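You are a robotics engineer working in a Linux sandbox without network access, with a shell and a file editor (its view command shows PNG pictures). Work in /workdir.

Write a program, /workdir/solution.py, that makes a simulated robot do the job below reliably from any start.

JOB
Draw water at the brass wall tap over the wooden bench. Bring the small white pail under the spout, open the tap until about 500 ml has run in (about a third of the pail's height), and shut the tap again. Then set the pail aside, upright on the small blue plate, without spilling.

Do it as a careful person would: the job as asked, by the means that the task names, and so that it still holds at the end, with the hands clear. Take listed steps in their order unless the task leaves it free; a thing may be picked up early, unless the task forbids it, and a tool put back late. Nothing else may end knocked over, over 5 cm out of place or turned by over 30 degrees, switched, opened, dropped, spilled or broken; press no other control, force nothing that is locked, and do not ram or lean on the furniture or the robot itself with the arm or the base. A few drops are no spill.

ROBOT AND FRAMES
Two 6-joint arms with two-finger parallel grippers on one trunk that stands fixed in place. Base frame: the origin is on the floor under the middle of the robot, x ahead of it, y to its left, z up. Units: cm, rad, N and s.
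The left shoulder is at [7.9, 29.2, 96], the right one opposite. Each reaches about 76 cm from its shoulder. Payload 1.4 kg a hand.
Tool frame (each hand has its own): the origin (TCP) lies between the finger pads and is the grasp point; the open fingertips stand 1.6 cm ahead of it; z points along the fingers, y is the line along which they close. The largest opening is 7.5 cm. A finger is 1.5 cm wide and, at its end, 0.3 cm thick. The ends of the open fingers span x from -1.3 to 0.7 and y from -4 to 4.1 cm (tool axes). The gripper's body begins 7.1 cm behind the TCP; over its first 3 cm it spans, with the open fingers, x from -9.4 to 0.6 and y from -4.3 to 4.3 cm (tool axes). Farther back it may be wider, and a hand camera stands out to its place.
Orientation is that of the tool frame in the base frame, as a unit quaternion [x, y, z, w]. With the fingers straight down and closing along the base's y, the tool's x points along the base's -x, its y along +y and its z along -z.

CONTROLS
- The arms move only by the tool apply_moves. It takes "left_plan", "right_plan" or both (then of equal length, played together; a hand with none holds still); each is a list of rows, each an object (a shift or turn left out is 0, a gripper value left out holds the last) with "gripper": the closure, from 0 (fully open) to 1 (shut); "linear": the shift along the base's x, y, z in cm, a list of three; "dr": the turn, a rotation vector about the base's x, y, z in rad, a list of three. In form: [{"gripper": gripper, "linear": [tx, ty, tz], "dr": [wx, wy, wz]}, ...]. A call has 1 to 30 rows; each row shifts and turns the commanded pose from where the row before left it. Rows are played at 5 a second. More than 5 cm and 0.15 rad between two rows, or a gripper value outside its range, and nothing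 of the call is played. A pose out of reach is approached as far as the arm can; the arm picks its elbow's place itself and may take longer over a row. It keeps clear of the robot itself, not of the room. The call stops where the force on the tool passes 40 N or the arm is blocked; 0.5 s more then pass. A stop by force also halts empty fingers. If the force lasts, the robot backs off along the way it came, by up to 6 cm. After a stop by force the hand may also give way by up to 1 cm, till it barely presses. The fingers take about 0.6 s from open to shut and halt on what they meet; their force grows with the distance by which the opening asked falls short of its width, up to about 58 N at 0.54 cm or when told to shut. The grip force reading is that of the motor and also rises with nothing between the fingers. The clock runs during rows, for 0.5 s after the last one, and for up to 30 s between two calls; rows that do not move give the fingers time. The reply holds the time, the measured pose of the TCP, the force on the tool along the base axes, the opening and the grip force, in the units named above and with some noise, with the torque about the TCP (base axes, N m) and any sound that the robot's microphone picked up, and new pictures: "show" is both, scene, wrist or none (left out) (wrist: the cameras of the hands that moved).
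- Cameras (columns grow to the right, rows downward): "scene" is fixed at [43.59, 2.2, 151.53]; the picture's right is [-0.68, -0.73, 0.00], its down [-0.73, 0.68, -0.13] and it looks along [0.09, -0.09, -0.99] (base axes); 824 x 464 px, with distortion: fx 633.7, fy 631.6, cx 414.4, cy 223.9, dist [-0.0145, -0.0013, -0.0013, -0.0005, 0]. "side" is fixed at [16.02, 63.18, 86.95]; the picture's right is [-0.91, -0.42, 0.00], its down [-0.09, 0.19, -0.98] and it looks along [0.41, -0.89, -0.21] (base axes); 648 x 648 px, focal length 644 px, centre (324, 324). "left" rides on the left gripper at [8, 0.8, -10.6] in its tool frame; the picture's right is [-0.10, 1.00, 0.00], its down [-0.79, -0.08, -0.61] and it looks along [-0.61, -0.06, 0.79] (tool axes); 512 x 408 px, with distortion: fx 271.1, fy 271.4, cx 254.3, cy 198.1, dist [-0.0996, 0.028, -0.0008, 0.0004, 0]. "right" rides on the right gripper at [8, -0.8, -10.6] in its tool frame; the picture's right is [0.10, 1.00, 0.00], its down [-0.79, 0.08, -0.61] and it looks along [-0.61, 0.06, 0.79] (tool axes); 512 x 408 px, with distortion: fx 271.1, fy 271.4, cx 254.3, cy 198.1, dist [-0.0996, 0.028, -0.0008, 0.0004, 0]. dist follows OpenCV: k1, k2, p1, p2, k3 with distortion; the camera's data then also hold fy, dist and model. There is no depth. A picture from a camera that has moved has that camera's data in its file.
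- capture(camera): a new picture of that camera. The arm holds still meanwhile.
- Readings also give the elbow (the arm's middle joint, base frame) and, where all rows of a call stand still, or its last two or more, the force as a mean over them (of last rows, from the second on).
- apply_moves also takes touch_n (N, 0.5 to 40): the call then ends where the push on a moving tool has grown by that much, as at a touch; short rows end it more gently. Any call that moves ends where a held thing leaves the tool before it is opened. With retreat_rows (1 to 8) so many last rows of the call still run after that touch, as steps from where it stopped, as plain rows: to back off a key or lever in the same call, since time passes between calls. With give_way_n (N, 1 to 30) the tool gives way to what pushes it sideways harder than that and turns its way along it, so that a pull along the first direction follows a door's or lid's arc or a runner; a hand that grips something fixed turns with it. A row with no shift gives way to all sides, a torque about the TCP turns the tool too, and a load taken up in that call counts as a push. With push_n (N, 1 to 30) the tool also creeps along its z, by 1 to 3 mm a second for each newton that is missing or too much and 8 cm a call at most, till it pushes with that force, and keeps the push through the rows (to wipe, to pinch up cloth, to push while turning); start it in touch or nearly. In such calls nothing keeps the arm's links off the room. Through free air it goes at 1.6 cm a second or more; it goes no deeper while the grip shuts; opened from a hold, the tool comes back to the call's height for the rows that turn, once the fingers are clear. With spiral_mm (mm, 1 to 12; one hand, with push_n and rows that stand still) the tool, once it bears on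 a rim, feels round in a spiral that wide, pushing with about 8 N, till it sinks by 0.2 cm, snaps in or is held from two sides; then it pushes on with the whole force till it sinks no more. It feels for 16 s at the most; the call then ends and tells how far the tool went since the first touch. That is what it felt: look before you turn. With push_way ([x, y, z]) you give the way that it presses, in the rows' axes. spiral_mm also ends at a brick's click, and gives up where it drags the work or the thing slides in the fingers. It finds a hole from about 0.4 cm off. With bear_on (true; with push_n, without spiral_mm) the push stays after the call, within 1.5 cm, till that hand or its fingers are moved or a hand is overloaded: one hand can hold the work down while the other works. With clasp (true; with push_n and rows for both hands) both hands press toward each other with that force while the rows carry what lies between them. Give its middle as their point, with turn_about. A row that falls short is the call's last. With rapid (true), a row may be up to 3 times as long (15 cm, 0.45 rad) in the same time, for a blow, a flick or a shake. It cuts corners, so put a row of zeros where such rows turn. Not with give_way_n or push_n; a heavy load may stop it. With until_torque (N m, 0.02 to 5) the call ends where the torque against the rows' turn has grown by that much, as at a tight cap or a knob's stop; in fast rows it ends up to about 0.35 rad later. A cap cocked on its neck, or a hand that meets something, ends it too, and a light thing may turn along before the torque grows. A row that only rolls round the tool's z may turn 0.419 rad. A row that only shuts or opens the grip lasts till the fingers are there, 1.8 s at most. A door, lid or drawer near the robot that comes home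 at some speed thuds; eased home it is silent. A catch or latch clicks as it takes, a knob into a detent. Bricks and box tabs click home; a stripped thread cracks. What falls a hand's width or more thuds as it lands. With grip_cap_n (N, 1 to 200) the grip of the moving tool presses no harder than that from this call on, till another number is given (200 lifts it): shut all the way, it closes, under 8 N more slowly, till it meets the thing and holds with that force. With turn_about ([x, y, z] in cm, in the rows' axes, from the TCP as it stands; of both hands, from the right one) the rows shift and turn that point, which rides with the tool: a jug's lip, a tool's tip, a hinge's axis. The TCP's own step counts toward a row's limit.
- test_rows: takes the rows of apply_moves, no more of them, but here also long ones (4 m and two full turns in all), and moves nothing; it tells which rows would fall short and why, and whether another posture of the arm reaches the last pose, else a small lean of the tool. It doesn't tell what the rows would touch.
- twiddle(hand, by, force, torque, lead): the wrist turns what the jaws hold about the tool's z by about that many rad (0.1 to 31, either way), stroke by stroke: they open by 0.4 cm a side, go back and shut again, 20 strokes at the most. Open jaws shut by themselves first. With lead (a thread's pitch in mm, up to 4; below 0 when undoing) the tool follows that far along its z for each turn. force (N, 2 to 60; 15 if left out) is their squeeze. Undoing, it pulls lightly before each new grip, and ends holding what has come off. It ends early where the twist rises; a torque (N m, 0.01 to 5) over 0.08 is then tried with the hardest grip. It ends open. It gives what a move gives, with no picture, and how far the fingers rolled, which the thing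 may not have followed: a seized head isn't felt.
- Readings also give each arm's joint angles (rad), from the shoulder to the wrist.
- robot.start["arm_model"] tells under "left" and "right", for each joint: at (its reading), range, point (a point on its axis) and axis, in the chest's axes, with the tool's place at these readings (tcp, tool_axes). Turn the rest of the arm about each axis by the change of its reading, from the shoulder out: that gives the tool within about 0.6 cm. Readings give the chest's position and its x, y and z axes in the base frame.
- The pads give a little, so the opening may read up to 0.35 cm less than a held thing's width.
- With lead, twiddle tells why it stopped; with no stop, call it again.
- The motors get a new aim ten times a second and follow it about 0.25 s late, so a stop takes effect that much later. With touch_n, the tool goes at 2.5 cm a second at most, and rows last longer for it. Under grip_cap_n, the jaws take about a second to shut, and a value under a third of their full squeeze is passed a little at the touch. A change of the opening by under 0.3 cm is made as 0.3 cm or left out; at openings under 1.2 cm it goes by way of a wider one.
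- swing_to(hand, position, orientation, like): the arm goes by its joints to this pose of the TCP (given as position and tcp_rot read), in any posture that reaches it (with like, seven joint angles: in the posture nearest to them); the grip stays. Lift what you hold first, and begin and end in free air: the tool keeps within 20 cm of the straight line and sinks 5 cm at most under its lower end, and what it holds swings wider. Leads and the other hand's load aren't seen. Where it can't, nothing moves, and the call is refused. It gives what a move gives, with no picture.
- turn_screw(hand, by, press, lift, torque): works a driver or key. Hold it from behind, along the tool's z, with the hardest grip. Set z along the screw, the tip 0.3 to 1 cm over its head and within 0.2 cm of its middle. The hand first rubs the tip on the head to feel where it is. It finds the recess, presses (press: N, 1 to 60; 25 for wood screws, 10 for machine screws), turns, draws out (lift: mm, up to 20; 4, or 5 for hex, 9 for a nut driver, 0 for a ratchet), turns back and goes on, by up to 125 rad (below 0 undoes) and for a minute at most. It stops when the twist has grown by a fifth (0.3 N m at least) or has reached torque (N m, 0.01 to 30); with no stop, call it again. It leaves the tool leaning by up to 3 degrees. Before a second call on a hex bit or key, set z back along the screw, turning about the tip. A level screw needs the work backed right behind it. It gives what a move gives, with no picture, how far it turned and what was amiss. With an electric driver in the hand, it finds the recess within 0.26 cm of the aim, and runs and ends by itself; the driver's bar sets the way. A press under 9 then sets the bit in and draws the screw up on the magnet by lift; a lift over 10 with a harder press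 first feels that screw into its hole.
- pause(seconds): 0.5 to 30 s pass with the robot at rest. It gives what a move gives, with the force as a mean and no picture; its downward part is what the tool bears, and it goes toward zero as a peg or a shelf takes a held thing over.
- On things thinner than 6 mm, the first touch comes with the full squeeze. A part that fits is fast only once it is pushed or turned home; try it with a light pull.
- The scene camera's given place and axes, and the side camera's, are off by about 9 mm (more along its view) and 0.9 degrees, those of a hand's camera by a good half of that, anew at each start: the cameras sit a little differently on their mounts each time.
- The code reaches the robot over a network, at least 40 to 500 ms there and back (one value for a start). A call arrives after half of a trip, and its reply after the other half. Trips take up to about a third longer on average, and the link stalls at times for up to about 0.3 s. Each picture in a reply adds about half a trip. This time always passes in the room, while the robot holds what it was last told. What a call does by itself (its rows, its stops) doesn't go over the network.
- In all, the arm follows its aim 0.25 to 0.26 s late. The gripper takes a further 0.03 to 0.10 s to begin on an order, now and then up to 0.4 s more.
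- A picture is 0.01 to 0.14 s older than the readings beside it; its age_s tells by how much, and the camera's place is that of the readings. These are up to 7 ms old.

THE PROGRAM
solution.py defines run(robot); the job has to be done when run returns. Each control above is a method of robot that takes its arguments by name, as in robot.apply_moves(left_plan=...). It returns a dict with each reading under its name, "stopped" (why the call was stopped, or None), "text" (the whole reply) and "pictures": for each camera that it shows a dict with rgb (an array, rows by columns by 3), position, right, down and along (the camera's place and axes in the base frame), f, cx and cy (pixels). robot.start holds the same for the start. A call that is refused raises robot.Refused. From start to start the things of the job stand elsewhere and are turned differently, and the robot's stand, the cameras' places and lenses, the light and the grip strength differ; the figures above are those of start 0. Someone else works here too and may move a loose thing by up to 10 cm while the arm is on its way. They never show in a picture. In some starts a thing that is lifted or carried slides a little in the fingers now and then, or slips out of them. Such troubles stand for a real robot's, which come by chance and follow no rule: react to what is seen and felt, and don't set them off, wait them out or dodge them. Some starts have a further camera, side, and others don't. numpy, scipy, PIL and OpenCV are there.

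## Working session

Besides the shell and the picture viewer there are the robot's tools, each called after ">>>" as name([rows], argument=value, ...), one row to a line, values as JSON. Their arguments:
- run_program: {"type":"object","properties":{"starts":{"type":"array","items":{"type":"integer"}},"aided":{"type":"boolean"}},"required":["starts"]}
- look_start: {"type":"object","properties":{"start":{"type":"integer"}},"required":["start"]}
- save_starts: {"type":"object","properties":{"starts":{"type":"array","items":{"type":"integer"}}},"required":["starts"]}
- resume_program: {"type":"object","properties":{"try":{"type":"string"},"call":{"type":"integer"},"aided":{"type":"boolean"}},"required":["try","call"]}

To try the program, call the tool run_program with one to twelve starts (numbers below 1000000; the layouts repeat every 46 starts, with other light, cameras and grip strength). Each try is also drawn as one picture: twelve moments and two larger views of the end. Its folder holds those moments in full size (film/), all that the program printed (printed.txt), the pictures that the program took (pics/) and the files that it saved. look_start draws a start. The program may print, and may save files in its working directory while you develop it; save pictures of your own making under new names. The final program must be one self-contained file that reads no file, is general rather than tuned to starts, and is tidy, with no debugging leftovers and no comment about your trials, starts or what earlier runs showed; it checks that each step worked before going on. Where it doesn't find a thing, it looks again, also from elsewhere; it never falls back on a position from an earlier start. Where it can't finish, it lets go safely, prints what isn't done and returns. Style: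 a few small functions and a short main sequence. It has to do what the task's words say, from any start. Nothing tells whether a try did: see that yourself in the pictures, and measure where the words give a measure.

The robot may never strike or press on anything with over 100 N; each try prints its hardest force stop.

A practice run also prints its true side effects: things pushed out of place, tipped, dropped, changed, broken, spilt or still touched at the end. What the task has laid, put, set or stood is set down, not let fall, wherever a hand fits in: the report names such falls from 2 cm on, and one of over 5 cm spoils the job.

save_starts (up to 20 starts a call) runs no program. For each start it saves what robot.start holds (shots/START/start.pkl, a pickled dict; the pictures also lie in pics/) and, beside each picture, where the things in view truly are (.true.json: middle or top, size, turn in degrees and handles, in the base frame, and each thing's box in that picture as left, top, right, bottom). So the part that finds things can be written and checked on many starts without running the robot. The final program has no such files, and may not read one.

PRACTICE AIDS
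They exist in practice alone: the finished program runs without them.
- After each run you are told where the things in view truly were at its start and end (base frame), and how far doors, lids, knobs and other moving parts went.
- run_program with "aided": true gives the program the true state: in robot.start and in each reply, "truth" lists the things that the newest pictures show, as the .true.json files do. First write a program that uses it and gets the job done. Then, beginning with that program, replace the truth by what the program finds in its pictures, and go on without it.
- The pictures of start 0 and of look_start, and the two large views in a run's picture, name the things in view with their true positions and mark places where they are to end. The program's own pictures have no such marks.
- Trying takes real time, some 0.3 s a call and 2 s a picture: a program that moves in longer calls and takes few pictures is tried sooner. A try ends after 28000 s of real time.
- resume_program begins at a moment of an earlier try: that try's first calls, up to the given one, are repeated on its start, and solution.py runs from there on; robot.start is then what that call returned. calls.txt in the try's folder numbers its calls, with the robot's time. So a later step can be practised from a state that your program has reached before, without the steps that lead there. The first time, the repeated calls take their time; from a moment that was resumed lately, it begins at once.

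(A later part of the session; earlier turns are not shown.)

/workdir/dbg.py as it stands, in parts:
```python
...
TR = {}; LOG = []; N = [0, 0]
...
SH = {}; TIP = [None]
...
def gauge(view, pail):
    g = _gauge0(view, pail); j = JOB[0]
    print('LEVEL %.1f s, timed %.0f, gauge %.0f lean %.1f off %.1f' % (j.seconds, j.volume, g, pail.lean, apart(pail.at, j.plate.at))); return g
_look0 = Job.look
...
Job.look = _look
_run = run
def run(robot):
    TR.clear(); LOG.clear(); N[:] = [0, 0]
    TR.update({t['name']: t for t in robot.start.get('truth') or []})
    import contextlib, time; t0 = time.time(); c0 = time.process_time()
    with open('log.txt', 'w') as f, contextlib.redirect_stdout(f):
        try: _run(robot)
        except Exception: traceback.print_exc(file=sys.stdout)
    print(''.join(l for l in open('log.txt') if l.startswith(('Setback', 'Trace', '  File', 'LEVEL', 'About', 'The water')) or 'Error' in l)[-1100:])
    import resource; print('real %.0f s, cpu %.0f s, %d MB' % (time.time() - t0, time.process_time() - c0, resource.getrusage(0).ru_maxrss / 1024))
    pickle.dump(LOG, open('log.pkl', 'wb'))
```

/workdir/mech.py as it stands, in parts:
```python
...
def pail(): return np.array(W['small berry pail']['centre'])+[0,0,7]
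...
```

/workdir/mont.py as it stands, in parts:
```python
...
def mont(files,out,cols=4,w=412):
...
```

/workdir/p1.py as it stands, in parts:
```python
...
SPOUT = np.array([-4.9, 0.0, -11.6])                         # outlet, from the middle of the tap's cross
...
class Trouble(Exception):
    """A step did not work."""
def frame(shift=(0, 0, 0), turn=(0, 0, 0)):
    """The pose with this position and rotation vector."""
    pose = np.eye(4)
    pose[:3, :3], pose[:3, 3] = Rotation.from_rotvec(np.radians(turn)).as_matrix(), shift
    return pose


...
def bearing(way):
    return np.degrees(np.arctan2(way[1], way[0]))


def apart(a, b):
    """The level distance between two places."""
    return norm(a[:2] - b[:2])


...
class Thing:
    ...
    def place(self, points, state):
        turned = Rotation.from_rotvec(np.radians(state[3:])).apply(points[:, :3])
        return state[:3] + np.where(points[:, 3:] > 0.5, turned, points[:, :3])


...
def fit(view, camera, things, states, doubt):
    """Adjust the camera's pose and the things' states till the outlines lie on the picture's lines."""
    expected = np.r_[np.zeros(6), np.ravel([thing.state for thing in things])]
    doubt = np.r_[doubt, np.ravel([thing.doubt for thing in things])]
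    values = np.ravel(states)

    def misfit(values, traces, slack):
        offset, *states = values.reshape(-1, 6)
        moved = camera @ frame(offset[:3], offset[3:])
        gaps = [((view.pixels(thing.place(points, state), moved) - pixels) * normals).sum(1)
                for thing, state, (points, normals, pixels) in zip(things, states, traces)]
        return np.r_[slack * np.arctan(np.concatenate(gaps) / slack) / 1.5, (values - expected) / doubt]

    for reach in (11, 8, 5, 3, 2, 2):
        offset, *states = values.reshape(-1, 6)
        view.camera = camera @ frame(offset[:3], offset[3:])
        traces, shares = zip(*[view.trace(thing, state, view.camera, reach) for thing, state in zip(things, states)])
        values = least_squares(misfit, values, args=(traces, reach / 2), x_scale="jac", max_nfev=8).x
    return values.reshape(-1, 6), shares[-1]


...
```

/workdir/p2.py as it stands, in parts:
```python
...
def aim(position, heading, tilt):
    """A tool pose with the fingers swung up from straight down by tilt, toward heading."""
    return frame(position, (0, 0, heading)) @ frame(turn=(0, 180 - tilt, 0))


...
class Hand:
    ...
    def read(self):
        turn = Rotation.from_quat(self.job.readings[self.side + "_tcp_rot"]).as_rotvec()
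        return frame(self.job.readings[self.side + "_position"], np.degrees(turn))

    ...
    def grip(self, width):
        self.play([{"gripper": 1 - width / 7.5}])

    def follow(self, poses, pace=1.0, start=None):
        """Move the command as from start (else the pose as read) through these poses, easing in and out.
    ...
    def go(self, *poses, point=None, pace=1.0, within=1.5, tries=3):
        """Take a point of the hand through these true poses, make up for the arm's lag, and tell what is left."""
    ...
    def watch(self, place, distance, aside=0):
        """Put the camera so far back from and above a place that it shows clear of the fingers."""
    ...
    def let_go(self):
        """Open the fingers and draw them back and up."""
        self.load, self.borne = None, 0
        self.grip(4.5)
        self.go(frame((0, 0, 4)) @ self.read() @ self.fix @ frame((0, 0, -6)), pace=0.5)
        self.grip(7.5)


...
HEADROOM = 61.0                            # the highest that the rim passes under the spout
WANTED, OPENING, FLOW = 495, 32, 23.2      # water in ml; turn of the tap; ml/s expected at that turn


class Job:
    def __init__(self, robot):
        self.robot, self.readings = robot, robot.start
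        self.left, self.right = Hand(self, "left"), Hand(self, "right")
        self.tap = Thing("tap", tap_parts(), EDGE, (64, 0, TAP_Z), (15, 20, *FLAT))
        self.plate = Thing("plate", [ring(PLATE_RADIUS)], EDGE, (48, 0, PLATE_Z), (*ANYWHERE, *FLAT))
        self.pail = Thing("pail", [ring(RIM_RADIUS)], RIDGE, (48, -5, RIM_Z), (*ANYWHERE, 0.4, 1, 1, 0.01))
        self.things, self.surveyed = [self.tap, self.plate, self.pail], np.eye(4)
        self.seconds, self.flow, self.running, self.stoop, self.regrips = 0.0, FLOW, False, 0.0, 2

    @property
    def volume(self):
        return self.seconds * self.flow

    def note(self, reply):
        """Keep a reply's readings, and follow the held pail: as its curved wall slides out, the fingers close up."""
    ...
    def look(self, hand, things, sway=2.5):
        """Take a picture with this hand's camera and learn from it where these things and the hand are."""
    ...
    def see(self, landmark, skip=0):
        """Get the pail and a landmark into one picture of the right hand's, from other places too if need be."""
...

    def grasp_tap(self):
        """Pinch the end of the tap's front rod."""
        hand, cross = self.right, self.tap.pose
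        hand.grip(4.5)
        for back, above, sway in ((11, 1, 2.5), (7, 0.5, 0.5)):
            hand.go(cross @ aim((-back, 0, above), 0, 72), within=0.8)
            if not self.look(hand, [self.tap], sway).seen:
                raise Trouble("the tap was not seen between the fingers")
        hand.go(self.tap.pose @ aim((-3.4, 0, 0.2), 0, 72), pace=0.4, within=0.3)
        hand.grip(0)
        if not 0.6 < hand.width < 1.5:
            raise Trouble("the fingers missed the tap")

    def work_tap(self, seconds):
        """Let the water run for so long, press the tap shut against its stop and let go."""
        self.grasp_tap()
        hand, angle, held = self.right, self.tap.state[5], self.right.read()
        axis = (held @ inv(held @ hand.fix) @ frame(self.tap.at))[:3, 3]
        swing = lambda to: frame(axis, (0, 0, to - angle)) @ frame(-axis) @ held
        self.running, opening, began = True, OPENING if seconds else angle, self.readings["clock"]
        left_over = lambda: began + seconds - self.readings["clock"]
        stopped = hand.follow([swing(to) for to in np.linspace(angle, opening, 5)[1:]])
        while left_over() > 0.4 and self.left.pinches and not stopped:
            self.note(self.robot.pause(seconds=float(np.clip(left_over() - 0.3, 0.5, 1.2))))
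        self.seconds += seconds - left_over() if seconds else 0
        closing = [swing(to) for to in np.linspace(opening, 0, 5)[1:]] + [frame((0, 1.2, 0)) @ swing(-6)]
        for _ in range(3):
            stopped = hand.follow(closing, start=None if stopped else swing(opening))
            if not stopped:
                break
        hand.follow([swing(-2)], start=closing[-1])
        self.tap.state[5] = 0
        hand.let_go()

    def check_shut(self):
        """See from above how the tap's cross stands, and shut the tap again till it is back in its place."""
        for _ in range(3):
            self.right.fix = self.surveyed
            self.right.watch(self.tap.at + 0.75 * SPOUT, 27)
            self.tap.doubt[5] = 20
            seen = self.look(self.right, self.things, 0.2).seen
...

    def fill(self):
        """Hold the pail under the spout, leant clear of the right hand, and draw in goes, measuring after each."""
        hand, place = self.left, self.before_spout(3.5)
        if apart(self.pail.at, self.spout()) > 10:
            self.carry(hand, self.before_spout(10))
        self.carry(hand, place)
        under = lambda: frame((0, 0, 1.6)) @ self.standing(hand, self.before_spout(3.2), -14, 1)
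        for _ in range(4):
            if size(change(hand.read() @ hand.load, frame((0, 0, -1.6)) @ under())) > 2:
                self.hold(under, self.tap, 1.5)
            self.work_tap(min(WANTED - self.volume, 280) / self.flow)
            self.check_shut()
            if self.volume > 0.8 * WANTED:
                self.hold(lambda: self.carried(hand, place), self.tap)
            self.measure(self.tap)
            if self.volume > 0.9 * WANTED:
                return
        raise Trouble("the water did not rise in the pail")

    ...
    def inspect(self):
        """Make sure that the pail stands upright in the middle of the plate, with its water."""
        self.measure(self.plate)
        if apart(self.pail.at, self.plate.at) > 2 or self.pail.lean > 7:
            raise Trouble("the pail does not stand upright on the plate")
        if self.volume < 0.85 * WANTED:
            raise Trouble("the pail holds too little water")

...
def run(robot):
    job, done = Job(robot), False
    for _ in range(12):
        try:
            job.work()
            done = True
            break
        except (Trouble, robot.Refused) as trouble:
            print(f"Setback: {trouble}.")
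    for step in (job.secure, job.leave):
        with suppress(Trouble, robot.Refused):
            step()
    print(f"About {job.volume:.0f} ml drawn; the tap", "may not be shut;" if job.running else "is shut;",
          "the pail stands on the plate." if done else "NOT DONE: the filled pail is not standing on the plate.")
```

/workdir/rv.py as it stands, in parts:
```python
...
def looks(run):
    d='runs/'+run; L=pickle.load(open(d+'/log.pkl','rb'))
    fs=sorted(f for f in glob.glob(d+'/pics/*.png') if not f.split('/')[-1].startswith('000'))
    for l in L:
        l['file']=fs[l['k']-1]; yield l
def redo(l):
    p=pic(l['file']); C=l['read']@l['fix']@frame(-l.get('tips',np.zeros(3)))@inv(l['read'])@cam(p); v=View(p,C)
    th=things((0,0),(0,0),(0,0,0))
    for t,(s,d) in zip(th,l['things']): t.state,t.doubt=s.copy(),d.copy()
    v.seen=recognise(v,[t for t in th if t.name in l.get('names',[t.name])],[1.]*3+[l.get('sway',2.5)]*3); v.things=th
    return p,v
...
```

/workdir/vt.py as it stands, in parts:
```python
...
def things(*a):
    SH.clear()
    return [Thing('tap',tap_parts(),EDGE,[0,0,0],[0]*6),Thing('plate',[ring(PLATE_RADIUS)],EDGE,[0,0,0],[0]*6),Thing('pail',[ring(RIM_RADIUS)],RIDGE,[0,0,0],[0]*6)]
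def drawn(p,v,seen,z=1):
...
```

```bash
cd /workdir; cp p1.py p1_v50.py; cp p2.py p2_v50.py; python - <<'E'
s=open('p2.py').read()
def rep(a,b):
    global s
    assert s.count(a)==1,(s.count(a),a)
    s=s.replace(a,b)
rep('''WANTED, OPENING, FLOW = 495, 32, 23.2      # water in ml; turn of the tap; ml/s expected at that turn
''','''WANTED, OPENING, FLOW = 495, 32, 23.2      # water in ml; turn of the hand at the tap; ml/s expected at that turn
''')
rep('''        self.seconds, self.flow, self.running, self.stoop, self.regrips = 0.0, FLOW, False, 0.0, 2

    @property
    def volume(self):
        return self.seconds * self.flow
''','''        self.volume, self.gauged, self.running, self.stoop, self.regrips = 0.0, False, False, 0.0, 2
''')
a=s.index('    def grasp_tap(self):'); b=s.index('    def fill(self):')
s=s[:a]+'''    def grasp_tap(self):
        """Sight the fingertips against the bare wall, then pinch the end of the tap's front rod."""
        hand, cross = self.right, self.tap.pose
        hand.grip(4.5)
        for above in (5, 8, 11):
            if not hand.tips:
                hand.go(cross @ aim((-13, 0, above), 0, 72))
                self.look(hand, [])
        for back, above, sway in ((11, 1, 2.5), (7, 0.5, 0.5)):
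            hand.go(cross @ aim((-back, 0, above), 0, 72), within=0.8)
            if not self.look(hand, [self.tap], sway).seen:
                raise Trouble("the tap was not seen between the fingers")
        hand.go(self.tap.pose @ aim((-3.4, 0, 0.2), 0, 72), pace=0.4, within=0.3)
        hand.grip(0)
        if not 0.6 < hand.width < 1.5:
            raise Trouble("the fingers missed the tap")

    def shortfall(self):
        """How far the tap is from being opened as meant, by where a picture shows the fingers on its rod."""
        self.tap.state[5] = OPENING
        if not self.look(self.right, [self.tap]).seen:
            return 0
        return OPENING - 2 - bearing(self.tap.at - (self.right.read() @ self.right.fix)[:3, 3])

    def work_tap(self, seconds):
        """Let the water run for so long, press the tap shut against its stop and let go."""
        self.grasp_tap()
        hand, angle, held = self.right, self.tap.state[5], self.right.read()
        axis = (held @ inv(held @ hand.fix) @ frame(self.tap.at))[:3, 3]
        swing = lambda to: frame(axis, (0, 0, to - angle)) @ frame(-axis) @ held
        self.running, opening, began, checks = True, OPENING if seconds else angle, self.readings["clock"], 2
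        left_over = lambda: began + seconds - self.readings["clock"]
        stopped = hand.follow([swing(to) for to in np.linspace(angle, opening, 5)[1:]])
        while left_over() > 0.4 and self.left.pinches and hand.pinches and not stopped:
            more = np.clip(self.shortfall(), -10, 15) if checks and left_over() > 3 else 0
            if abs(more) > 5:
                stopped = hand.follow([swing(opening + more)], start=swing(opening))
                opening, checks = opening + more, checks - 1
            else:
                checks = 0
                self.note(self.robot.pause(seconds=float(np.clip(left_over() - 0.3, 0.5, 1.2))))
        self.volume += FLOW * (seconds - left_over()) if seconds and hand.pinches else 0
        closing = [swing(to) for to in np.linspace(opening, 0, 5)[1:]] + [frame((0, 1.2, 0)) @ swing(-6)]
        for _ in range(3):
            stopped = hand.follow(closing, start=None if stopped else swing(opening))
            if not stopped:
                break
        hand.follow([swing(-2)], start=closing[-1])
        self.tap.state[5] = 0
        hand.let_go()

    def check_shut(self):
        """See from above how the tap's cross stands, and shut the tap again till it is back in its place."""
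        for blur in (4, 6, 8):
            self.right.fix = self.surveyed
            self.right.watch(self.tap.at + 0.75 * SPOUT, 27)
            self.tap.doubt[5] = 20
            seen = self.look(self.right, self.things, 0.2).seen
            self.tap.doubt[5] = 0.01
            if self.tap in seen and self.tap.state[5] < blur:
                self.tap.state[5], self.running = 0, False
                return
            self.work_tap(0)
        raise Trouble("the tap did not shut")

    def measure(self, landmark):
        """Check the timed volume against the water line, and go by the line where three views tell against it."""
        amounts = []
        for skip in range(3):
            amounts.append(gauge(self.see(landmark, skip), self.pail))
            self.gauged = any(amounts)
            if abs(amounts[-1] - self.volume) <= (0.1 + self.pail.lean / 60) * self.volume:
                return
        if self.gauged:
            self.volume = np.median([amount for amount in amounts if amount])

'''+s[b:]
rep("self.work_tap(min(WANTED - self.volume, 280) / self.flow)","self.work_tap(min(WANTED - self.volume, 280) / FLOW)")
a=s.index('    print(f"About {job.volume')
s=s[:a]+'''    steps = {"drawing about 500 ml": job.gauged and abs(job.volume - WANTED) < 0.2 * WANTED,
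             "shutting the tap": not job.running, "standing the pail on the plate": done}
    undone = ", ".join(step for step, finished in steps.items() if not finished)
    print(f"NOT DONE: {undone}." if undone else f"Done: the pail stands on the plate with about {job.volume:.0f} ml.")
'''
open('p2.py','w').write(s)
d=open('dbg.py').read()
d=d.replace("print('LEVEL %.1f s, timed %.0f, gauge %.0f lean %.1f off %.1f' % (j.seconds, j.volume,","print('LEVEL %.1f s, timed %.0f, gauge %.0f lean %.1f off %.1f' % (j.volume / FLOW, j.volume,")
d=d.replace("'About', 'The water'","'Done', 'NOT'")
d=d.replace("_run = run\n","""_short0 = Job.shortfall
def _short(self):
    s = _short0(self); T = self.right.read() @ self.right.fix
    print('LEVEL angle seen %.1f head %.1f r %.1f true %s share %s' % (OPENING - 2 - s, bearing(T[:2, 2]), apart(T[:3, 3], self.tap.at), TR.get('tap head', {}).get('now') if 'tap head' in self.fresh else None, SH.get('tap'))); return s
Job.shortfall = _short
_run = run
""")
open('dbg.py','w').write(d)
open('early.py','w').write('''
class Stop(Exception): pass
def _serve(self): raise Stop()
Job.serve = _serve
''')
E
cat p1.py p2.py dbg.py early.py > solution.py; python -c "import solution"; awk 'length>120' p2.py
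```

```text
(no output)
```

>>> run_program(starts=[5029,15,61,107,153,41,39,90,31,16,26,23], aided=true)

```text
start 5029: the program ran to its end; ended at 180 s after 109 calls; force stops 0; side effects: small berry pail is still touched; picture: runs/054_start5029/film.png
truly, at the start (base frame, cm): small berry pail middle [46.4, -11.5, 52.0], turned 22.0 degrees; side plate middle [50.6, 23.8, 46.2], turned 70.0 degrees; shower flow control middle [68.9, -22.5, 104.0], turned to 0.0 degrees (shut 0.0, open 90.0); tap head middle [69.1, 0.0, 73.5], turned to 0.0 degrees (shut 0.0, open 85.0)
truly, at the end (base frame, cm): small berry pail middle [62.2, 3.6, 52.2], turned 51.0 degrees; side plate middle [50.6, 23.8, 46.2], turned 70.0 degrees; tap head middle [69.1, 0.0, 73.5], turned to -0.0 degrees (shut 0.0, open 85.0); dining bench middle [54.0, -4.3, 22.5], turned -90.0 degrees; shower flow control middle [68.9, -22.5, 104.0], turned to 0.0 degrees (shut 0.0, open 90.0)
truly, parts that move: shower flow control turns from 0 (shut) to 90 (open) degrees: 0 at the start, 0 to 0 on the way, 0 at the end; tap head turns from 0 (shut) to 85 (open) degrees: 0 at the start, 0 to 29.4 on the way, -0 at the end; shower heat control turns from 0 (shut) to 180 (open) degrees: 0 at the start, 0 to 0 on the way, 0 at the end
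LEVEL angle seen 30.0 head 29.7 r 2.1 true 29.1 share 0.39
LEVEL head -1.2
LEVEL 12.2 s, timed 283, gauge 261 lean 12.5 off 23.4
LEVEL angle seen 26.9 head 30.4 r 3.5 true 29.0 share 0.61
LEVEL head -0.9
LEVEL 21.8 s, timed 506, gauge 473 lean 3.3 off 22.5
Traceback (most recent call last):
  File "solution.py", line 877, in run
  File "solution.py", line 789, in run
  File "solution.py", line 774, in work
  File "solution.py", line 884, in _serve

real 297 s, cpu 16 s, 159 MB

start 15: the program ran to its end; ended at 232 s after 125 calls; force stops 0; side effects: small berry pail is still touched; picture: runs/054_start15/film.png
truly, at the start (base frame, cm): small berry pail middle [46.4, -11.5, 52.0], turned 22.0 degrees; side plate middle [50.6, 23.8, 46.2], turned 70.0 degrees; shower flow control middle [68.9, -22.5, 104.0], turned to 0.0 degrees (shut 0.0, open 90.0)
truly, at the end (base frame, cm): small berry pail middle [62.5, 3.9, 52.3], turned 57.0 degrees; side plate middle [50.6, 23.8, 46.2], turned 70.0 degrees; tap head middle [69.1, 0.0, 73.5], turned to -0.0 degrees (shut 0.0, open 85.0); dining bench middle [54.0, -4.3, 22.5], turned -90.0 degrees; shower flow control middle [68.9, -22.5, 104.0], turned to 0.0 degrees (shut 0.0, open 90.0)
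truly, parts that move: shower flow control turns from 0 (shut) to 90 (open) degrees: 0 at the start, 0 to 0 on the way, 0 at the end; tap head turns from 0 (shut) to 85 (open) degrees: 0 at the start, 0 to 29.8 on the way, -0 at the end
LEVEL angle seen 28.5 head 31.8 r 4.3 true 29.5 share 0.47
LEVEL head 0.1
LEVEL 12.0 s, timed 278, gauge 276 lean 13.1 off 22.7
LEVEL angle seen 27.5 head 30.0 r 3.2 true 29.6 share 0.63
LEVEL head 0.3
LEVEL 21.8 s, timed 506, gauge 501 lean 1.9 off 22.6
Traceback (most recent call last):
  File "solution.py", line 877, in run
  File "solution.py", line 789, in run
  File "solution.py", line 774, in work
  File "solution.py", line 884, in _serve

real 361 s, cpu 18 s, 159 MB

start 61: the program ran to its end; ended at 213 s after 127 calls; force stops 0; side effects: small berry pail is still touched; picture: runs/054_start61/film.png
truly, at the start (base frame, cm): small berry pail middle [46.4, -11.5, 52.0], turned 22.0 degrees; side plate middle [50.6, 23.8, 46.2], turned 70.0 degrees; shower flow control middle [68.9, -22.5, 104.0], turned to 0.0 degrees (shut 0.0, open 90.0); tap head middle [69.1, 0.0, 73.5], turned to 0.0 degrees (shut 0.0, open 85.0)
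truly, at the end (base frame, cm): small berry pail middle [62.7, 4.0, 52.4], turned 55.0 degrees; side plate middle [50.6, 23.8, 46.2], turned 70.0 degrees; tap head middle [69.1, 0.0, 73.5], turned to -0.0 degrees (shut 0.0, open 85.0); dining bench middle [54.0, -4.3, 22.5], turned -90.0 degrees; shower flow control middle [68.9, -22.5, 104.0], turned to 0.0 degrees (shut 0.0, open 90.0)
truly, parts that move: shower flow control turns from 0 (shut) to 90 (open) degrees: 0 at the start, 0 to 0 on the way, 0 at the end; tap head turns from 0 (shut) to 85 (open) degrees: 0 at the start, 0 to 28.9 on the way, -0 at the end
LEVEL angle seen 27.6 head 29.8 r 3.0 true 28.6 share 0.63
LEVEL head 2.9
LEVEL 12.4 s, timed 288, gauge 271 lean 10.8 off 23.5
LEVEL angle seen 26.8 head 29.9 r 3.2 true 28.7 share 0.66
LEVEL head -2.9
LEVEL 21.4 s, timed 496, gauge 452 lean 1.4 off 23.2
Traceback (most recent call last):
  File "solution.py", line 877, in run
  File "solution.py", line 789, in run
  File "solution.py", line 774, in work
  File "solution.py", line 884, in _serve

real 335 s, cpu 18 s, 161 MB

start 107: the program ran to its end; ended at 196 s after 108 calls; force stops 0; side effects: small berry pail is still touched; picture: runs/054_start107/film.png
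truly, at the start (base frame, cm): small berry pail middle [46.4, -11.5, 52.0], turned 22.0 degrees; side plate middle [50.6, 23.8, 46.2], turned 70.0 degrees; shower flow control middle [68.9, -22.5, 104.0], turned to 0.0 degrees (shut 0.0, open 90.0); tap head middle [69.1, 0.0, 73.5], turned to 0.0 degrees (shut 0.0, open 85.0)
truly, at the end (base frame, cm): small berry pail middle [62.7, 3.9, 52.3], turned 64.0 degrees; side plate middle [50.6, 23.8, 46.2], turned 70.0 degrees; tap head middle [69.1, 0.0, 73.5], turned to -0.0 degrees (shut 0.0, open 85.0); dining bench middle [54.0, -4.3, 22.5], turned -90.0 degrees; shower flow control middle [68.9, -22.5, 104.0], turned to 0.0 degrees (shut 0.0, open 90.0)
truly, parts that move: shower flow control turns from 0 (shut) to 90 (open) degrees: 0 at the start, 0 to 0 on the way, 0 at the end; tap head turns from 0 (shut) to 85 (open) degrees: 0 at the start, 0 to 29.5 on the way, -0 at the end; shower heat control turns from 0 (shut) to 180 (open) degrees: 0 at the start, 0 to 0 on the way, 0 at the end
LEVEL angle seen 25.1 head 29.4 r 3.9 true 25.9 share 0.71
LEVEL head -0.7
LEVEL 12.8 s, timed 297, gauge 240 lean 12.3 off 23.3
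LEVEL angle seen 28.0 head 30.0 r 3.2 true 29.2 share 0.72
LEVEL head -0.7
LEVEL 21.7 s, timed 503, gauge 452 lean 2.1 off 22.8
Traceback (most recent call last):
  File "solution.py", line 877, in run
  File "solution.py", line 789, in run
  File "solution.py", line 774, in work
  File "solution.py", line 884, in _serve

real 322 s, cpu 16 s, 158 MB

start 153: the program ran to its end; ended at 187 s after 115 calls; force stops 0; side effects: small berry pail is still touched; picture: runs/054_start153/film.png
truly, at the start (base frame, cm): small berry pail middle [46.4, -11.5, 52.0], turned 22.0 degrees; side plate middle [50.6, 23.8, 46.2], turned 70.0 degrees; shower flow control middle [68.9, -22.5, 104.0], turned to 0.0 degrees (shut 0.0, open 90.0)
truly, at the end (base frame, cm): small berry pail middle [61.2, 3.2, 52.5], turned 58.0 degrees; side plate middle [50.6, 23.8, 46.2], turned 70.0 degrees; tap head middle [69.1, 0.0, 73.5], turned to -0.0 degrees (shut 0.0, open 85.0); dining bench middle [54.0, -4.3, 22.5], turned -90.0 degrees; shower flow control middle [68.9, -22.5, 104.0], turned to 0.0 degrees (shut 0.0, open 90.0)
truly, parts that move: shower flow control turns from 0 (shut) to 90 (open) degrees: 0 at the start, 0 to 0 on the way, 0 at the end; tap head turns from 0 (shut) to 85 (open) degrees: 0 at the start, 0 to 29.5 on the way, -0 at the end
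LEVEL angle seen 26.3 head 29.5 r 3.0 true 29.2 share 0.62
LEVEL head -0.9
LEVEL 12.1 s, timed 281, gauge 276 lean 10.0 off 22.6
LEVEL angle seen 26.2 head 29.8 r 3.3 true 29.0 share 0.64
LEVEL head 0.0
LEVEL 21.7 s, timed 503, gauge 468 lean 1.5 off 22.4
Traceback (most recent call last):
  File "solution.py", line 877, in run
  File "solution.py", line 789, in run
  File "solution.py", line 774, in work
  File "solution.py", line 884, in _serve

real 300 s, cpu 16 s, 160 MB

start 41: the program ran to its end; ended at 248 s after 142 calls; force stops 0; side effects: small berry pail is still touched; picture: runs/054_start41/film.png
truly, at the start (base frame, cm): small berry pail middle [54.5, -32.8, 52.0], turned 49.0 degrees; side plate middle [53.7, 9.9, 46.2], turned -32.0 degrees; shower flow control middle [68.9, -22.5, 104.0], turned to 0.0 degrees (shut 0.0, open 90.0); tap head middle [69.1, 0.0, 73.5], turned to 0.0 degrees (shut 0.0, open 85.0)
truly, at the end (base frame, cm): small berry pail middle [61.7, 2.9, 55.2], turned 119.0 degrees; side plate middle [53.8, 9.9, 46.2], turned -32.0 degrees; tap head middle [69.1, 0.0, 73.5], turned to -0.0 degrees (shut 0.0, open 85.0); shower flow control middle [68.9, -22.5, 104.0], turned to 0.0 degrees (shut 0.0, open 90.0); dining bench middle [54.0, -12.6, 22.5], turned -90.0 degrees
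truly, parts that move: shower flow control turns from 0 (shut) to 90 (open) degrees: 0 at the start, 0 to 0 on the way, 0 at the end; tap head turns from 0 (shut) to 85 (open) degrees: 0 at the start, 0 to 31.7 on the way, -0 at the end; shower heat control turns from 0 (shut) to 180 (open) degrees: 0 at the start, 0 to 0 on the way, 0 at the end
LEVEL angle seen 29.4 head 31.4 r 3.4 true 31.3 share 0.71
LEVEL head 1.3
LEVEL 12.3 s, timed 285, gauge 308 lean 9.6 off 9.5
LEVEL angle seen 30.1 head 31.6 r 3.3 true 31.5 share 0.78
LEVEL head 1.7
LEVEL 21.0 s, timed 487, gauge 512 lean 1.1 off 10.2
Traceback (most recent call last):
  File "solution.py", line 877, in run
  File "solution.py", line 789, in run
  File "solution.py", line 774, in work
  File "solution.py", line 884, in _serve

real 381 s, cpu 18 s, 152 MB

start 39: the program ran to its end; ended at 207 s after 125 calls; force stops 0; side effects: small berry pail is still touched; picture: runs/054_start39/film.png
truly, at the start (base frame, cm): small berry pail middle [54.0, -23.2, 52.0], turned 11.0 degrees; side plate middle [41.8, 12.5, 46.2], turned 55.0 degrees; shower flow control middle [63.9, -22.5, 104.0], turned to 0.0 degrees (shut 0.0, open 90.0); tap head middle [64.1, 0.0, 73.5], turned to 0.0 degrees (shut 0.0, open 85.0)
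truly, at the end (base frame, cm): small berry pail middle [56.3, 2.1, 53.6], turned 43.0 degrees; side plate middle [41.8, 12.5, 46.2], turned 55.0 degrees; tap head middle [64.1, 0.0, 73.5], turned to -0.0 degrees (shut 0.0, open 85.0); dining bench middle [49.0, -8.1, 22.5], turned -90.0 degrees; shower flow control middle [63.9, -22.5, 104.0], turned to 0.0 degrees (shut 0.0, open 90.0)
truly, parts that move: shower flow control turns from 0 (shut) to 90 (open) degrees: 0 at the start, 0 to 0 on the way, 0 at the end; tap head turns from 0 (shut) to 85 (open) degrees: 0 at the start, 0 to 31.2 on the way, -0 at the end
LEVEL angle seen 28.0 head 29.6 r 3.2 true 30.8 share 0.76
LEVEL head -0.5
LEVEL 11.8 s, timed 274, gauge 292 lean 11.1 off 17.1
LEVEL angle seen 29.1 head 30.5 r 3.3 true 30.9 share 0.78
LEVEL head 0.3
LEVEL 21.5 s, timed 499, gauge 495 lean 2.6 off 17.6
Traceback (most recent call last):
  File "solution.py", line 877, in run
  File "solution.py", line 789, in run
  File "solution.py", line 774, in work
  File "solution.py", line 884, in _serve

real 344 s, cpu 18 s, 152 MB

start 90: the program ran to its end; ended at 275 s after 155 calls; force stops 0; side effects: small berry pail is still touched; picture: runs/054_start90/film.png
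truly, at the start (base frame, cm): small berry pail middle [59.0, -7.3, 52.0], turned -85.0 degrees; side plate middle [53.0, 14.1, 46.2], turned -53.0 degrees; tap head middle [69.1, 5.0, 73.5], turned to 0.0 degrees (shut 0.0, open 85.0); shower heat control middle [68.9, -42.5, 104.0], turned to 0.0 degrees (shut 0.0, open 180.0)
truly, at the end (base frame, cm): small berry pail middle [61.2, 7.0, 55.6], turned -45.0 degrees; side plate middle [53.0, 14.0, 46.2], turned -52.0 degrees; tap head middle [69.1, 5.0, 73.5], turned to -0.0 degrees (shut 0.0, open 85.0); dining bench middle [54.0, 1.1, 22.5], turned -90.0 degrees; shower flow control middle [68.9, -17.5, 104.0], turned to 0.0 degrees (shut 0.0, open 90.0); shower heat control middle [68.9, -42.5, 104.0], turned to 0.0 degrees (shut 0.0, open 180.0)
truly, parts that move: tap head turns from 0 (shut) to 85 (open) degrees: 0 at the start, 0 to 30.7 on the way, -0 at the end; shower heat control turns from 0 (shut) to 180 (open) degrees: 0 at the start, 0 to 0 on the way, 0 at the end; shower flow control turns from 0 (shut) to 90 (open) degrees: 0 at the start, 0 to 0 on the way, 0 at the end
LEVEL angle seen 28.0 head 29.1 r 3.0 true 30.4 share 0.72
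LEVEL head -0.3
LEVEL 12.5 s, timed 290, gauge 292 lean 11.8 off 10.5
LEVEL angle seen 27.4 head 29.3 r 3.4 true 30.2 share 0.77
LEVEL head -0.1
LEVEL 21.6 s, timed 501, gauge 495 lean 0.8 off 10.6
Traceback (most recent call last):
  File "solution.py", line 877, in run
  File "solution.py", line 789, in run
  File "solution.py", line 774, in work
  File "solution.py", line 884, in _serve

real 446 s, cpu 19 s, 151 MB

start 31: the program ran to its end; ended at 216 s after 126 calls; force stops 0; side effects: small berry pail is still touched; picture: runs/054_start31/film.png
truly, at the start (base frame, cm): small berry pail middle [53.9, -11.4, 52.0], turned 137.0 degrees; side plate middle [51.7, 12.3, 46.2], turned -91.0 degrees; shower flow control middle [63.9, -17.5, 104.0], turned to 0.0 degrees (shut 0.0, open 90.0); tap head middle [64.1, 5.0, 73.5], turned to 0.0 degrees (shut 0.0, open 85.0)
truly, at the end (base frame, cm): small berry pail middle [56.1, 7.7, 55.4], turned 180.0 degrees; side plate middle [51.7, 12.3, 46.2], turned -91.0 degrees; tap head middle [64.1, 5.0, 73.5], turned to -0.0 degrees (shut 0.0, open 85.0); shower flow control middle [63.9, -17.5, 104.0], turned to 0.0 degrees (shut 0.0, open 90.0); dining bench middle [49.0, -4.1, 22.5], turned -90.0 degrees
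truly, parts that move: shower flow control turns from 0 (shut) to 90 (open) degrees: 0 at the start, 0 to 0 on the way, 0 at the end; tap head turns from 0 (shut) to 85 (open) degrees: 0 at the start, 0 to 31.2 on the way, -0 at the end
LEVEL angle seen 29.6 head 29.9 r 3.4 true 30.9 share 0.65
LEVEL head 0.7
LEVEL 12.2 s, timed 283, gauge 287 lean 11.7 off 6.8
LEVEL angle seen 27.8 head 28.2 r 3.7 true 29.8 share 0.62
LEVEL head 1.4
LEVEL 22.0 s, timed 510, gauge 523 lean 1.2 off 6.4
Traceback (most recent call last):
  File "solution.py", line 877, in run
  File "solution.py", line 789, in run
  File "solution.py", line 774, in work
  File "solution.py", line 884, in _serve

real 346 s, cpu 18 s, 153 MB

start 16: the program ran to its end; ended at 260 s after 147 calls; force stops 0; side effects: small berry pail is still touched; picture: runs/054_start16/film.png
truly, at the start (base frame, cm): small berry pail middle [60.9, -20.0, 52.0], turned -158.0 degrees; side plate middle [46.3, 9.0, 46.2], turned 106.0 degrees; shower flow control middle [68.9, -17.5, 104.0], turned to 0.0 degrees (shut 0.0, open 90.0); tap head middle [69.1, 5.0, 73.5], turned to 0.0 degrees (shut 0.0, open 85.0); shower heat control middle [68.9, -42.5, 104.0], turned to 0.0 degrees (shut 0.0, open 180.0)
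truly, at the end (base frame, cm): small berry pail middle [61.2, 7.5, 55.9], turned -93.0 degrees; side plate middle [46.3, 9.0, 46.2], turned 106.0 degrees; tap head middle [69.1, 5.0, 73.5], turned to -0.0 degrees (shut 0.0, open 85.0); shower flow control middle [68.9, -17.5, 104.0], turned to 0.0 degrees (shut 0.0, open 90.0); dining bench middle [54.0, -14.2, 22.5], turned -90.0 degrees; shower heat control middle [68.9, -42.5, 104.0], turned to 0.0 degrees (shut 0.0, open 180.0)
truly, parts that move: shower flow control turns from 0 (shut) to 90 (open) degrees: 0 at the start, 0 to 0 on the way, 0 at the end; tap head turns from 0 (shut) to 85 (open) degrees: 0 at the start, 0 to 31.4 on the way, -0 at the end; shower heat control turns from 0 (shut) to 180 (open) degrees: 0 at the start, 0 to 0 on the way, 0 at the end
LEVEL angle seen 28.2 head 29.9 r 3.4 true 31.1 share 0.64
LEVEL head 0.7
LEVEL 12.4 s, timed 288, gauge 308 lean 12.0 off 15.2
LEVEL angle seen 27.4 head 28.7 r 3.5 true 30.4 share 0.64
LEVEL head 0.8
LEVEL 21.5 s, timed 499, gauge 512 lean 2.1 off 14.9
Traceback (most recent call last):
  File "solution.py", line 877, in run
  File "solution.py", line 789, in run
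  File "solution.py", line 774, in work
  File "solution.py", line 884, in _serve

real 419 s, cpu 20 s, 152 MB

start 26: the program ran to its end; ended at 242 s after 133 calls; force stops 0; side effects: small berry pail is still touched; picture: runs/054_start26/film.png
truly, at the start (base frame, cm): small berry pail middle [55.0, -26.1, 52.0], turned 6.0 degrees; side plate middle [42.2, 3.6, 46.2], turned 37.0 degrees; shower flow control middle [63.9, -27.5, 104.0], turned to 0.0 degrees (shut 0.0, open 90.0); tap head middle [64.1, -5.0, 73.5], turned to 0.0 degrees (shut 0.0, open 85.0)
truly, at the end (base frame, cm): small berry pail middle [56.0, -3.1, 55.6], turned 67.0 degrees; side plate middle [42.2, 3.6, 46.2], turned 37.0 degrees; tap head middle [64.1, -5.0, 73.5], turned to -0.0 degrees (shut 0.0, open 85.0); shower flow control middle [63.9, -27.5, 104.0], turned to 0.0 degrees (shut 0.0, open 90.0); dining bench middle [49.0, -20.2, 22.5], turned -90.0 degrees
truly, parts that move: shower flow control turns from 0 (shut) to 90 (open) degrees: 0 at the start, 0 to 0 on the way, 0 at the end; tap head turns from 0 (shut) to 85 (open) degrees: 0 at the start, 0 to 29.9 on the way, -0 at the end; shower heat control turns from 0 (shut) to 180 (open) degrees: 0 at the start, 0 to 0 on the way, 0 at the end
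LEVEL angle seen 28.8 head 29.3 r 3.1 true 29.3 share 0.73
LEVEL head -0.2
LEVEL 12.5 s, timed 290, gauge 266 lean 10.1 off 15.4
LEVEL angle seen 27.5 head 29.0 r 3.4 true 29.6 share 0.77
LEVEL head 0.1
LEVEL 21.7 s, timed 503, gauge 512 lean 2.3 off 15.2
Traceback (most recent call last):
  File "solution.py", line 877, in run
  File "solution.py", line 789, in run
  File "solution.py", line 774, in work
  File "solution.py", line 884, in _serve

real 386 s, cpu 17 s, 154 MB

start 23: the program ran to its end; ended at 239 s after 136 calls; force stops 0; side effects: small berry pail is still touched; picture: runs/054_start23/film.png
truly, at the start (base frame, cm): small berry pail middle [48.4, -13.9, 52.0], turned 101.0 degrees; side plate middle [45.9, 7.6, 46.2], turned -160.0 degrees; shower flow control middle [63.9, -22.5, 104.0], turned to 0.0 degrees (shut 0.0, open 90.0); tap head middle [64.1, 0.0, 73.5], turned to 0.0 degrees (shut 0.0, open 85.0); shower heat control middle [63.9, -47.5, 104.0], turned to 0.0 degrees (shut 0.0, open 180.0)
truly, at the end (base frame, cm): small berry pail middle [56.5, 2.1, 55.7], turned 143.0 degrees; side plate middle [43.7, 9.0, 46.2], turned -156.0 degrees; tap head middle [64.1, 0.0, 73.5], turned to -0.0 degrees (shut 0.0, open 85.0); dining bench middle [49.0, -6.2, 22.5], turned -90.0 degrees; shower flow control middle [63.9, -22.5, 104.0], turned to 0.0 degrees (shut 0.0, open 90.0); shower heat control middle [63.9, -47.5, 104.0], turned to 0.0 degrees (shut 0.0, open 180.0)
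truly, parts that move: shower flow control turns from 0 (shut) to 90 (open) degrees: 0 at the start, 0 to 0 on the way, 0 at the end; tap head turns from 0 (shut) to 85 (open) degrees: 0 at the start, 0 to 31.1 on the way, -0 at the end; shower heat control turns from 0 (shut) to 180 (open) degrees: 0 at the start, 0 to 0 on the way, 0 at the end
LEVEL angle seen 29.2 head 29.2 r 3.4 true 30.7 share 0.75
LEVEL head -1.3
LEVEL 12.5 s, timed 290, gauge 313 lean 12.1 off 12.1
LEVEL angle seen 28.0 head 28.2 r 3.4 true 30.7 share 0.73
LEVEL head -0.4
LEVEL 21.4 s, timed 496, gauge 484 lean 2.0 off 15.0
Traceback (most recent call last):
  File "solution.py", line 877, in run
  File "solution.py", line 789, in run
  File "solution.py", line 774, in work
  File "solution.py", line 884, in _serve

real 373 s, cpu 19 s, 155 MB
```

```bash
cd /workdir; for s in 5029 15 107; do grep -A1 "^LOOK.*\(grasp_tap\|shortfall\)" runs/054_start$s/log.txt | grep LOOK | cut -c1-170; done; python - <<'E'
from rv import *
ims=[]
for run in ('054_start5029','054_start15','054_start107'):
    L=[l for l in looks(run) if l['who'].startswith(('grasp','short'))][:4]
    for l in L:
        p,v=redo(l) if l['names'] else (pic(l['file']),None)
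        im=drawn(p,v,[v.things[0]]) if v else p['rgb'][:,:,::-1].copy()
        ims.append(im)
mont(ims,'v/a.png',4,440)
E
```

```text
LOOK 55 right t94.7 grasp_tap<work_tap<fill<work {} fix [-1.55  0.79 -2.82] [0.37 9.62 0.85] tips [ 0.8  -0.17 -0.99]
LOOK 57 right t97.0 grasp_tap<work_tap<fill<work {'tap': 0.84} fix [ 2.12 -1.21 -4.17] [-8.87  7.63  1.2 ] tips None
LOOK 60 right t100.6 grasp_tap<work_tap<fill<work {'tap': 0.66} fix [ 2.03 -1.44 -4.46] [-8.42  7.42  1.67] tips None
LOOK 65 right t108.0 shortfall<_short<work_tap<fill {'tap': 0.39} fix [ 2.58 -0.23 -4.41] [-11.07   2.03   1.42] tips None
LOOK 82 right t138.1 grasp_tap<work_tap<fill<work {'tap': 0.79} fix [ 2.13 -1.49 -4.21] [-8.64  7.35  0.7 ] tips None
LOOK 85 right t141.7 grasp_tap<work_tap<fill<work {'tap': 0.62} fix [ 2.14 -1.71 -4.46] [-8.59  7.54  1.24] tips [ 0.78 -0.2  -0.95]
LOOK 90 right t149.1 shortfall<_short<work_tap<fill {'tap': 0.61} fix [ 1.46 -1.03 -4.39] [-6.15  8.27  0.03] tips None
LOOK 72 right t133.6 grasp_tap<work_tap<fill<work {} fix [-1.72  0.61 -2.96] [-0.89  8.94  0.97] tips [-0.18  0.02 -0.3 ]
LOOK 74 right t136.5 grasp_tap<work_tap<fill<work {'tap': 0.83} fix [ 2.49 -0.39 -4.23] [-9.29  7.4   1.33] tips None
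LOOK 77 right t140.9 grasp_tap<work_tap<fill<work {'tap': 0.81} fix [ 2.28 -0.53 -4.49] [-9.03  7.35  1.55] tips [-0.2 -0.  -0.3]
LOOK 82 right t149.4 shortfall<_short<work_tap<fill {'tap': 0.47} fix [ 1.07 -0.66 -4.75] [-5.14  5.86  1.42] tips None
LOOK 98 right t182.4 grasp_tap<work_tap<fill<work {'tap': 0.87} fix [ 2.54 -0.78 -4.18] [-9.05  7.46  0.92] tips None
LOOK 101 right t186.9 grasp_tap<work_tap<fill<work {'tap': 0.78} fix [ 2.5  -0.74 -4.44] [-9.04  7.39  1.28] tips [-0.21 -0.01 -0.28]
LOOK 106 right t195.7 shortfall<_short<work_tap<fill {'tap': 0.63} fix [ 2.07 -0.1  -4.37] [-6.34  7.58 -0.47] tips None
LOOK 55 right t103.3 grasp_tap<work_tap<fill<work {} fix [-1.13  0.33 -2.96] [0.2  9.12 0.4 ] tips [-0.54 -0.11 -1.01]
LOOK 57 right t106.0 grasp_tap<work_tap<fill<work {'tap': 0.49} fix [ 0.66 -1.15 -4.51] [-6.25 10.05  1.1 ] tips None
LOOK 59 right t108.6 grasp_tap<work_tap<fill<work {'tap': 0.47} fix [ 4.39 -0.78 -3.84] [-7.33  9.76  1.43] tips [-0.55 -0.15 -0.97]
LOOK 63 right t115.0 shortfall<_short<work_tap<fill {'tap': 0.71} fix [ 3.29 -0.33 -4.44] [-6.12  8.5   0.42] tips None
LOOK 80 right t147.9 grasp_tap<work_tap<fill<work {'tap': 0.83} fix [ 3.75 -0.97 -4.07] [-8.38  7.4   0.83] tips None
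LOOK 83 right t151.8 grasp_tap<work_tap<fill<work {'tap': 0.83} fix [ 3.5  -1.1  -4.38] [-8.44  7.47  1.37] tips [-0.45 -0.13 -1.08]
LOOK 88 right t159.9 shortfall<_short<work_tap<fill {'tap': 0.72} fix [ 3.07 -0.36 -4.32] [-5.9   7.93 -0.22] tips None
```

View /workdir/v/a.png

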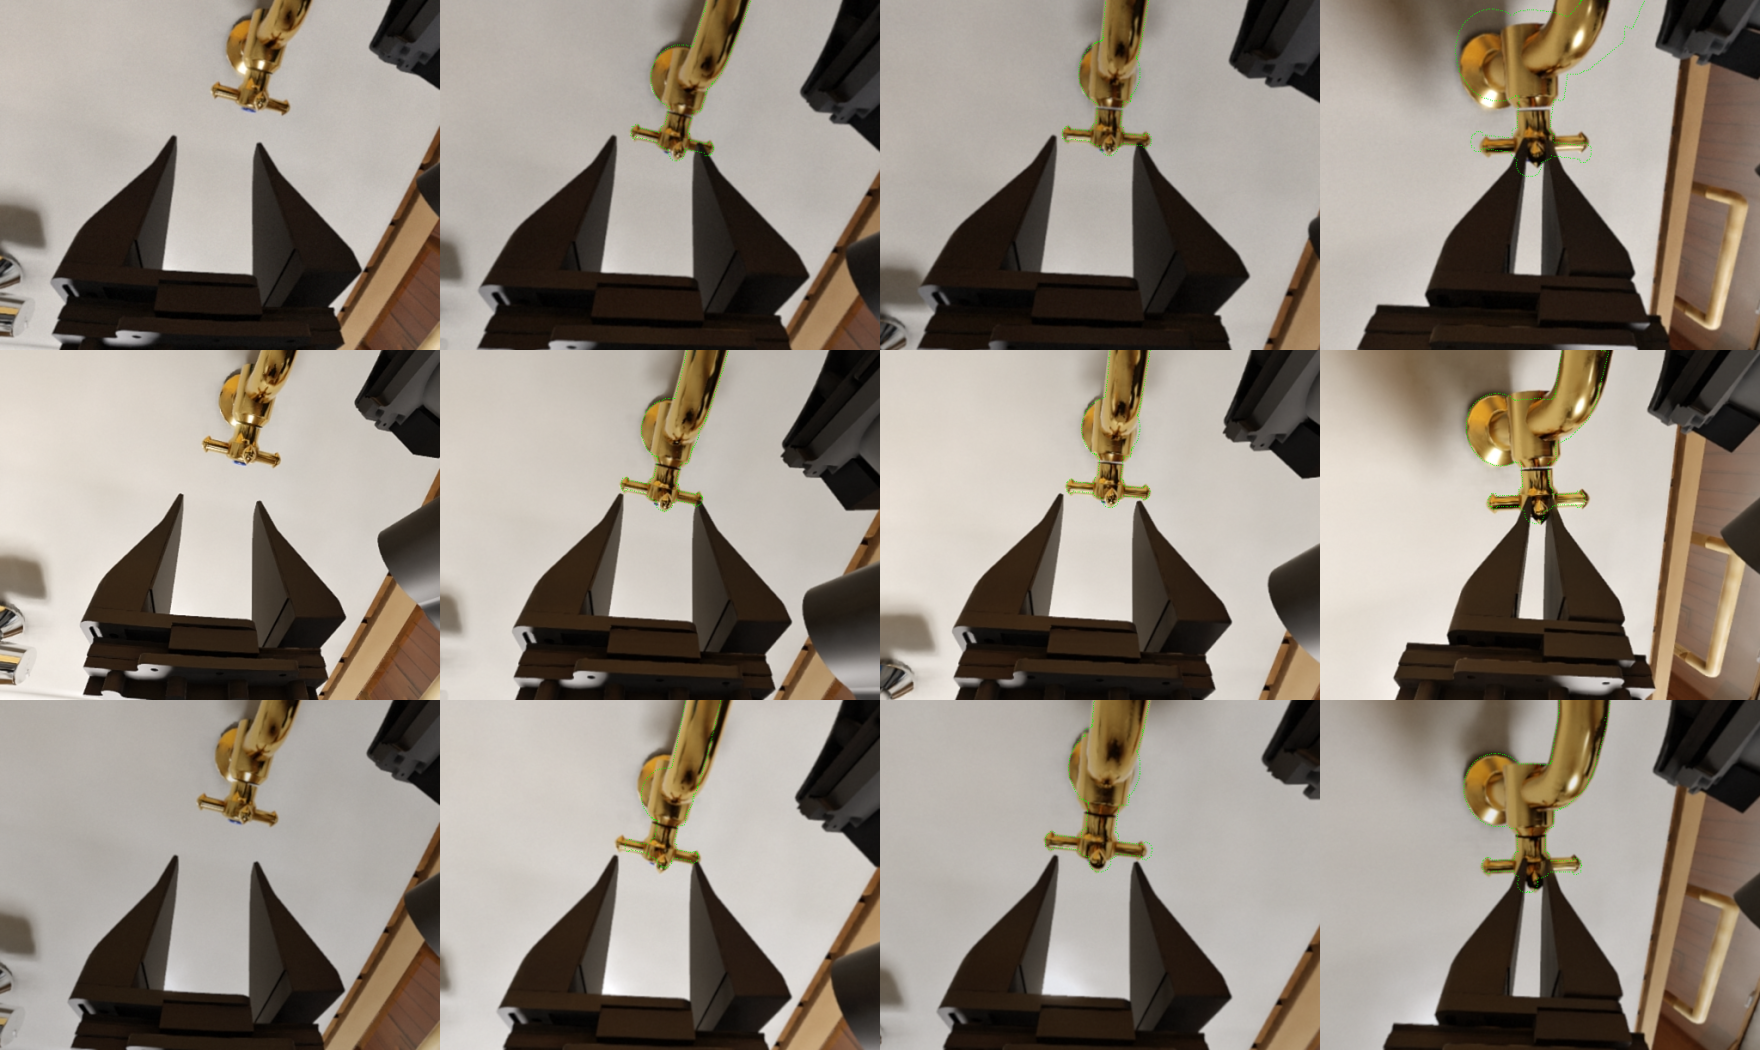

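```bash
cd /workdir; cat reg.py | head -30; cat > tf.py <<'E'
import sys,glob,time,inspect; from rv import *
import p1,vt
base=inspect.getsource(vt._fit)
def variant(seq):
    ns=p1.__dict__; old=ns['fit']; exec(base.replace("(11, 8, 5, 3, 2, 2)",repr(seq)),ns); vt._fit=ns['fit']; ns['fit']=old
runs=[d.split('/')[1] for d in sorted(glob.glob('runs/05[024]*/log.pkl'))]
Ls=[(r,l) for r in runs for l in looks(r) if l['names']==['tap']]
print(len(Ls))
res={}
for name,seq in (('base',(11,8,5,3,2,2)),('long',(11,11,8,8,5,5,3,2,2)),('wide',(20,15,11,8,5,3,2,2)),('wide2',(20,20,14,14,8,8,5,3,2,2))):
    variant(seq); o=[]; t0=time.time()
    for r,l in Ls:
        p,v=redo(l); o.append((v.shares['tap'],*v.camera[:3,3]))
    res[name]=np.array(o); print(name,np.percentile(res[name][:,0],[0,2,5,10,25,50]),'%.2f s'%((time.time()-t0)/len(Ls)))
best=np.array([res[k] for k in res]); b=best[best[:,:,0].argmax(0),np.arange(len(Ls))]
for k in res: d=norm(res[k][:,1:]-b[:,1:],axis=1); print(k,'off best',np.percentile(d,[50,90,95,98,100]))
for i,(r,l) in enumerate(Ls):
    if np.ptp(best[:,i,0])>0.1: print(r,l['n'],l['who'][:9],l['sway'],best[:,i,0],norm(best[:,i,1:]-b[i,1:],axis=1))
E
python tf.py
```

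```text
"""regression: redo logged looks and compare with what was found then"""
from rv import *
import glob,re
for d in sorted(glob.glob(sys.argv[1])):
    run=d.split('/')[1]; old={int(m[1]):eval(m[2]) for m in re.finditer(r"LOOK (\d+) .*?(\{.*?\})",open(d+'/log.txt').read())}
    ds=[];dp=[]
    for l in looks(run):
        if 'pail' not in l['names']: continue
        p,v=redo(l); s=v.things[2].state; o=l['post'][2]; e=max(norm(s[:3]-o[:3]),norm(s[3:5]-o[3:5])/4)
        ds.append(v.shares['pail']-old[l['n']]['pail']); dp.append(e)
        if e>0.6 or ds[-1]<-0.12:
            t=l['truth'].get('small berry pail',{}); P=v.things[2].pose; Q=frame(o[:3],o[3:])
            print('   ',run,l['n'],l['who'][:14],old[l['n']]['pail'],'->',v.shares['pail'],Q[:3,3]-7*Q[:3,2],'%.0f'%norm(o[3:5]),'->',P[:3,3]-7*P[:3,2],'%.0f'%v.things[2].lean,'true',t.get('centre'),t.get('tilt'))
    print(run,len(ds),'dshare mean %.3f min %.2f'%(np.mean(ds),min(ds)),'dpose med %.2f max %.2f'%(np.median(dp),max(dp)),flush=True)
136
base [0.39 0.48 0.56 0.58 0.64 0.73] 0.15 s
long [0.46 0.56 0.57 0.58 0.64 0.73] 0.19 s
wide [0.47 0.56 0.57 0.58 0.64 0.73] 0.18 s
wide2 [0.48 0.56 0.57 0.58 0.64 0.73] 0.21 s
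base off best [0.   0.05 0.08 0.5  3.16]
long off best [0.01 0.07 0.1  0.12 0.16]
wide off best [0.02 0.07 0.1  0.12 0.15]
wide2 off best [0.02 0.07 0.09 0.13 0.27]
054_start107 57 grasp_tap 2.5 [0.49 0.86 0.87 0.86] [3.16 0.01 0.   0.02]
054_start15 82 shortfall 2.5 [0.47 0.64 0.64 0.64] [1.37 0.   0.1  0.02]
054_start5029 65 shortfall 2.5 [0.39 0.57 0.57 0.57] [1.81 0.   0.05 0.02]
```

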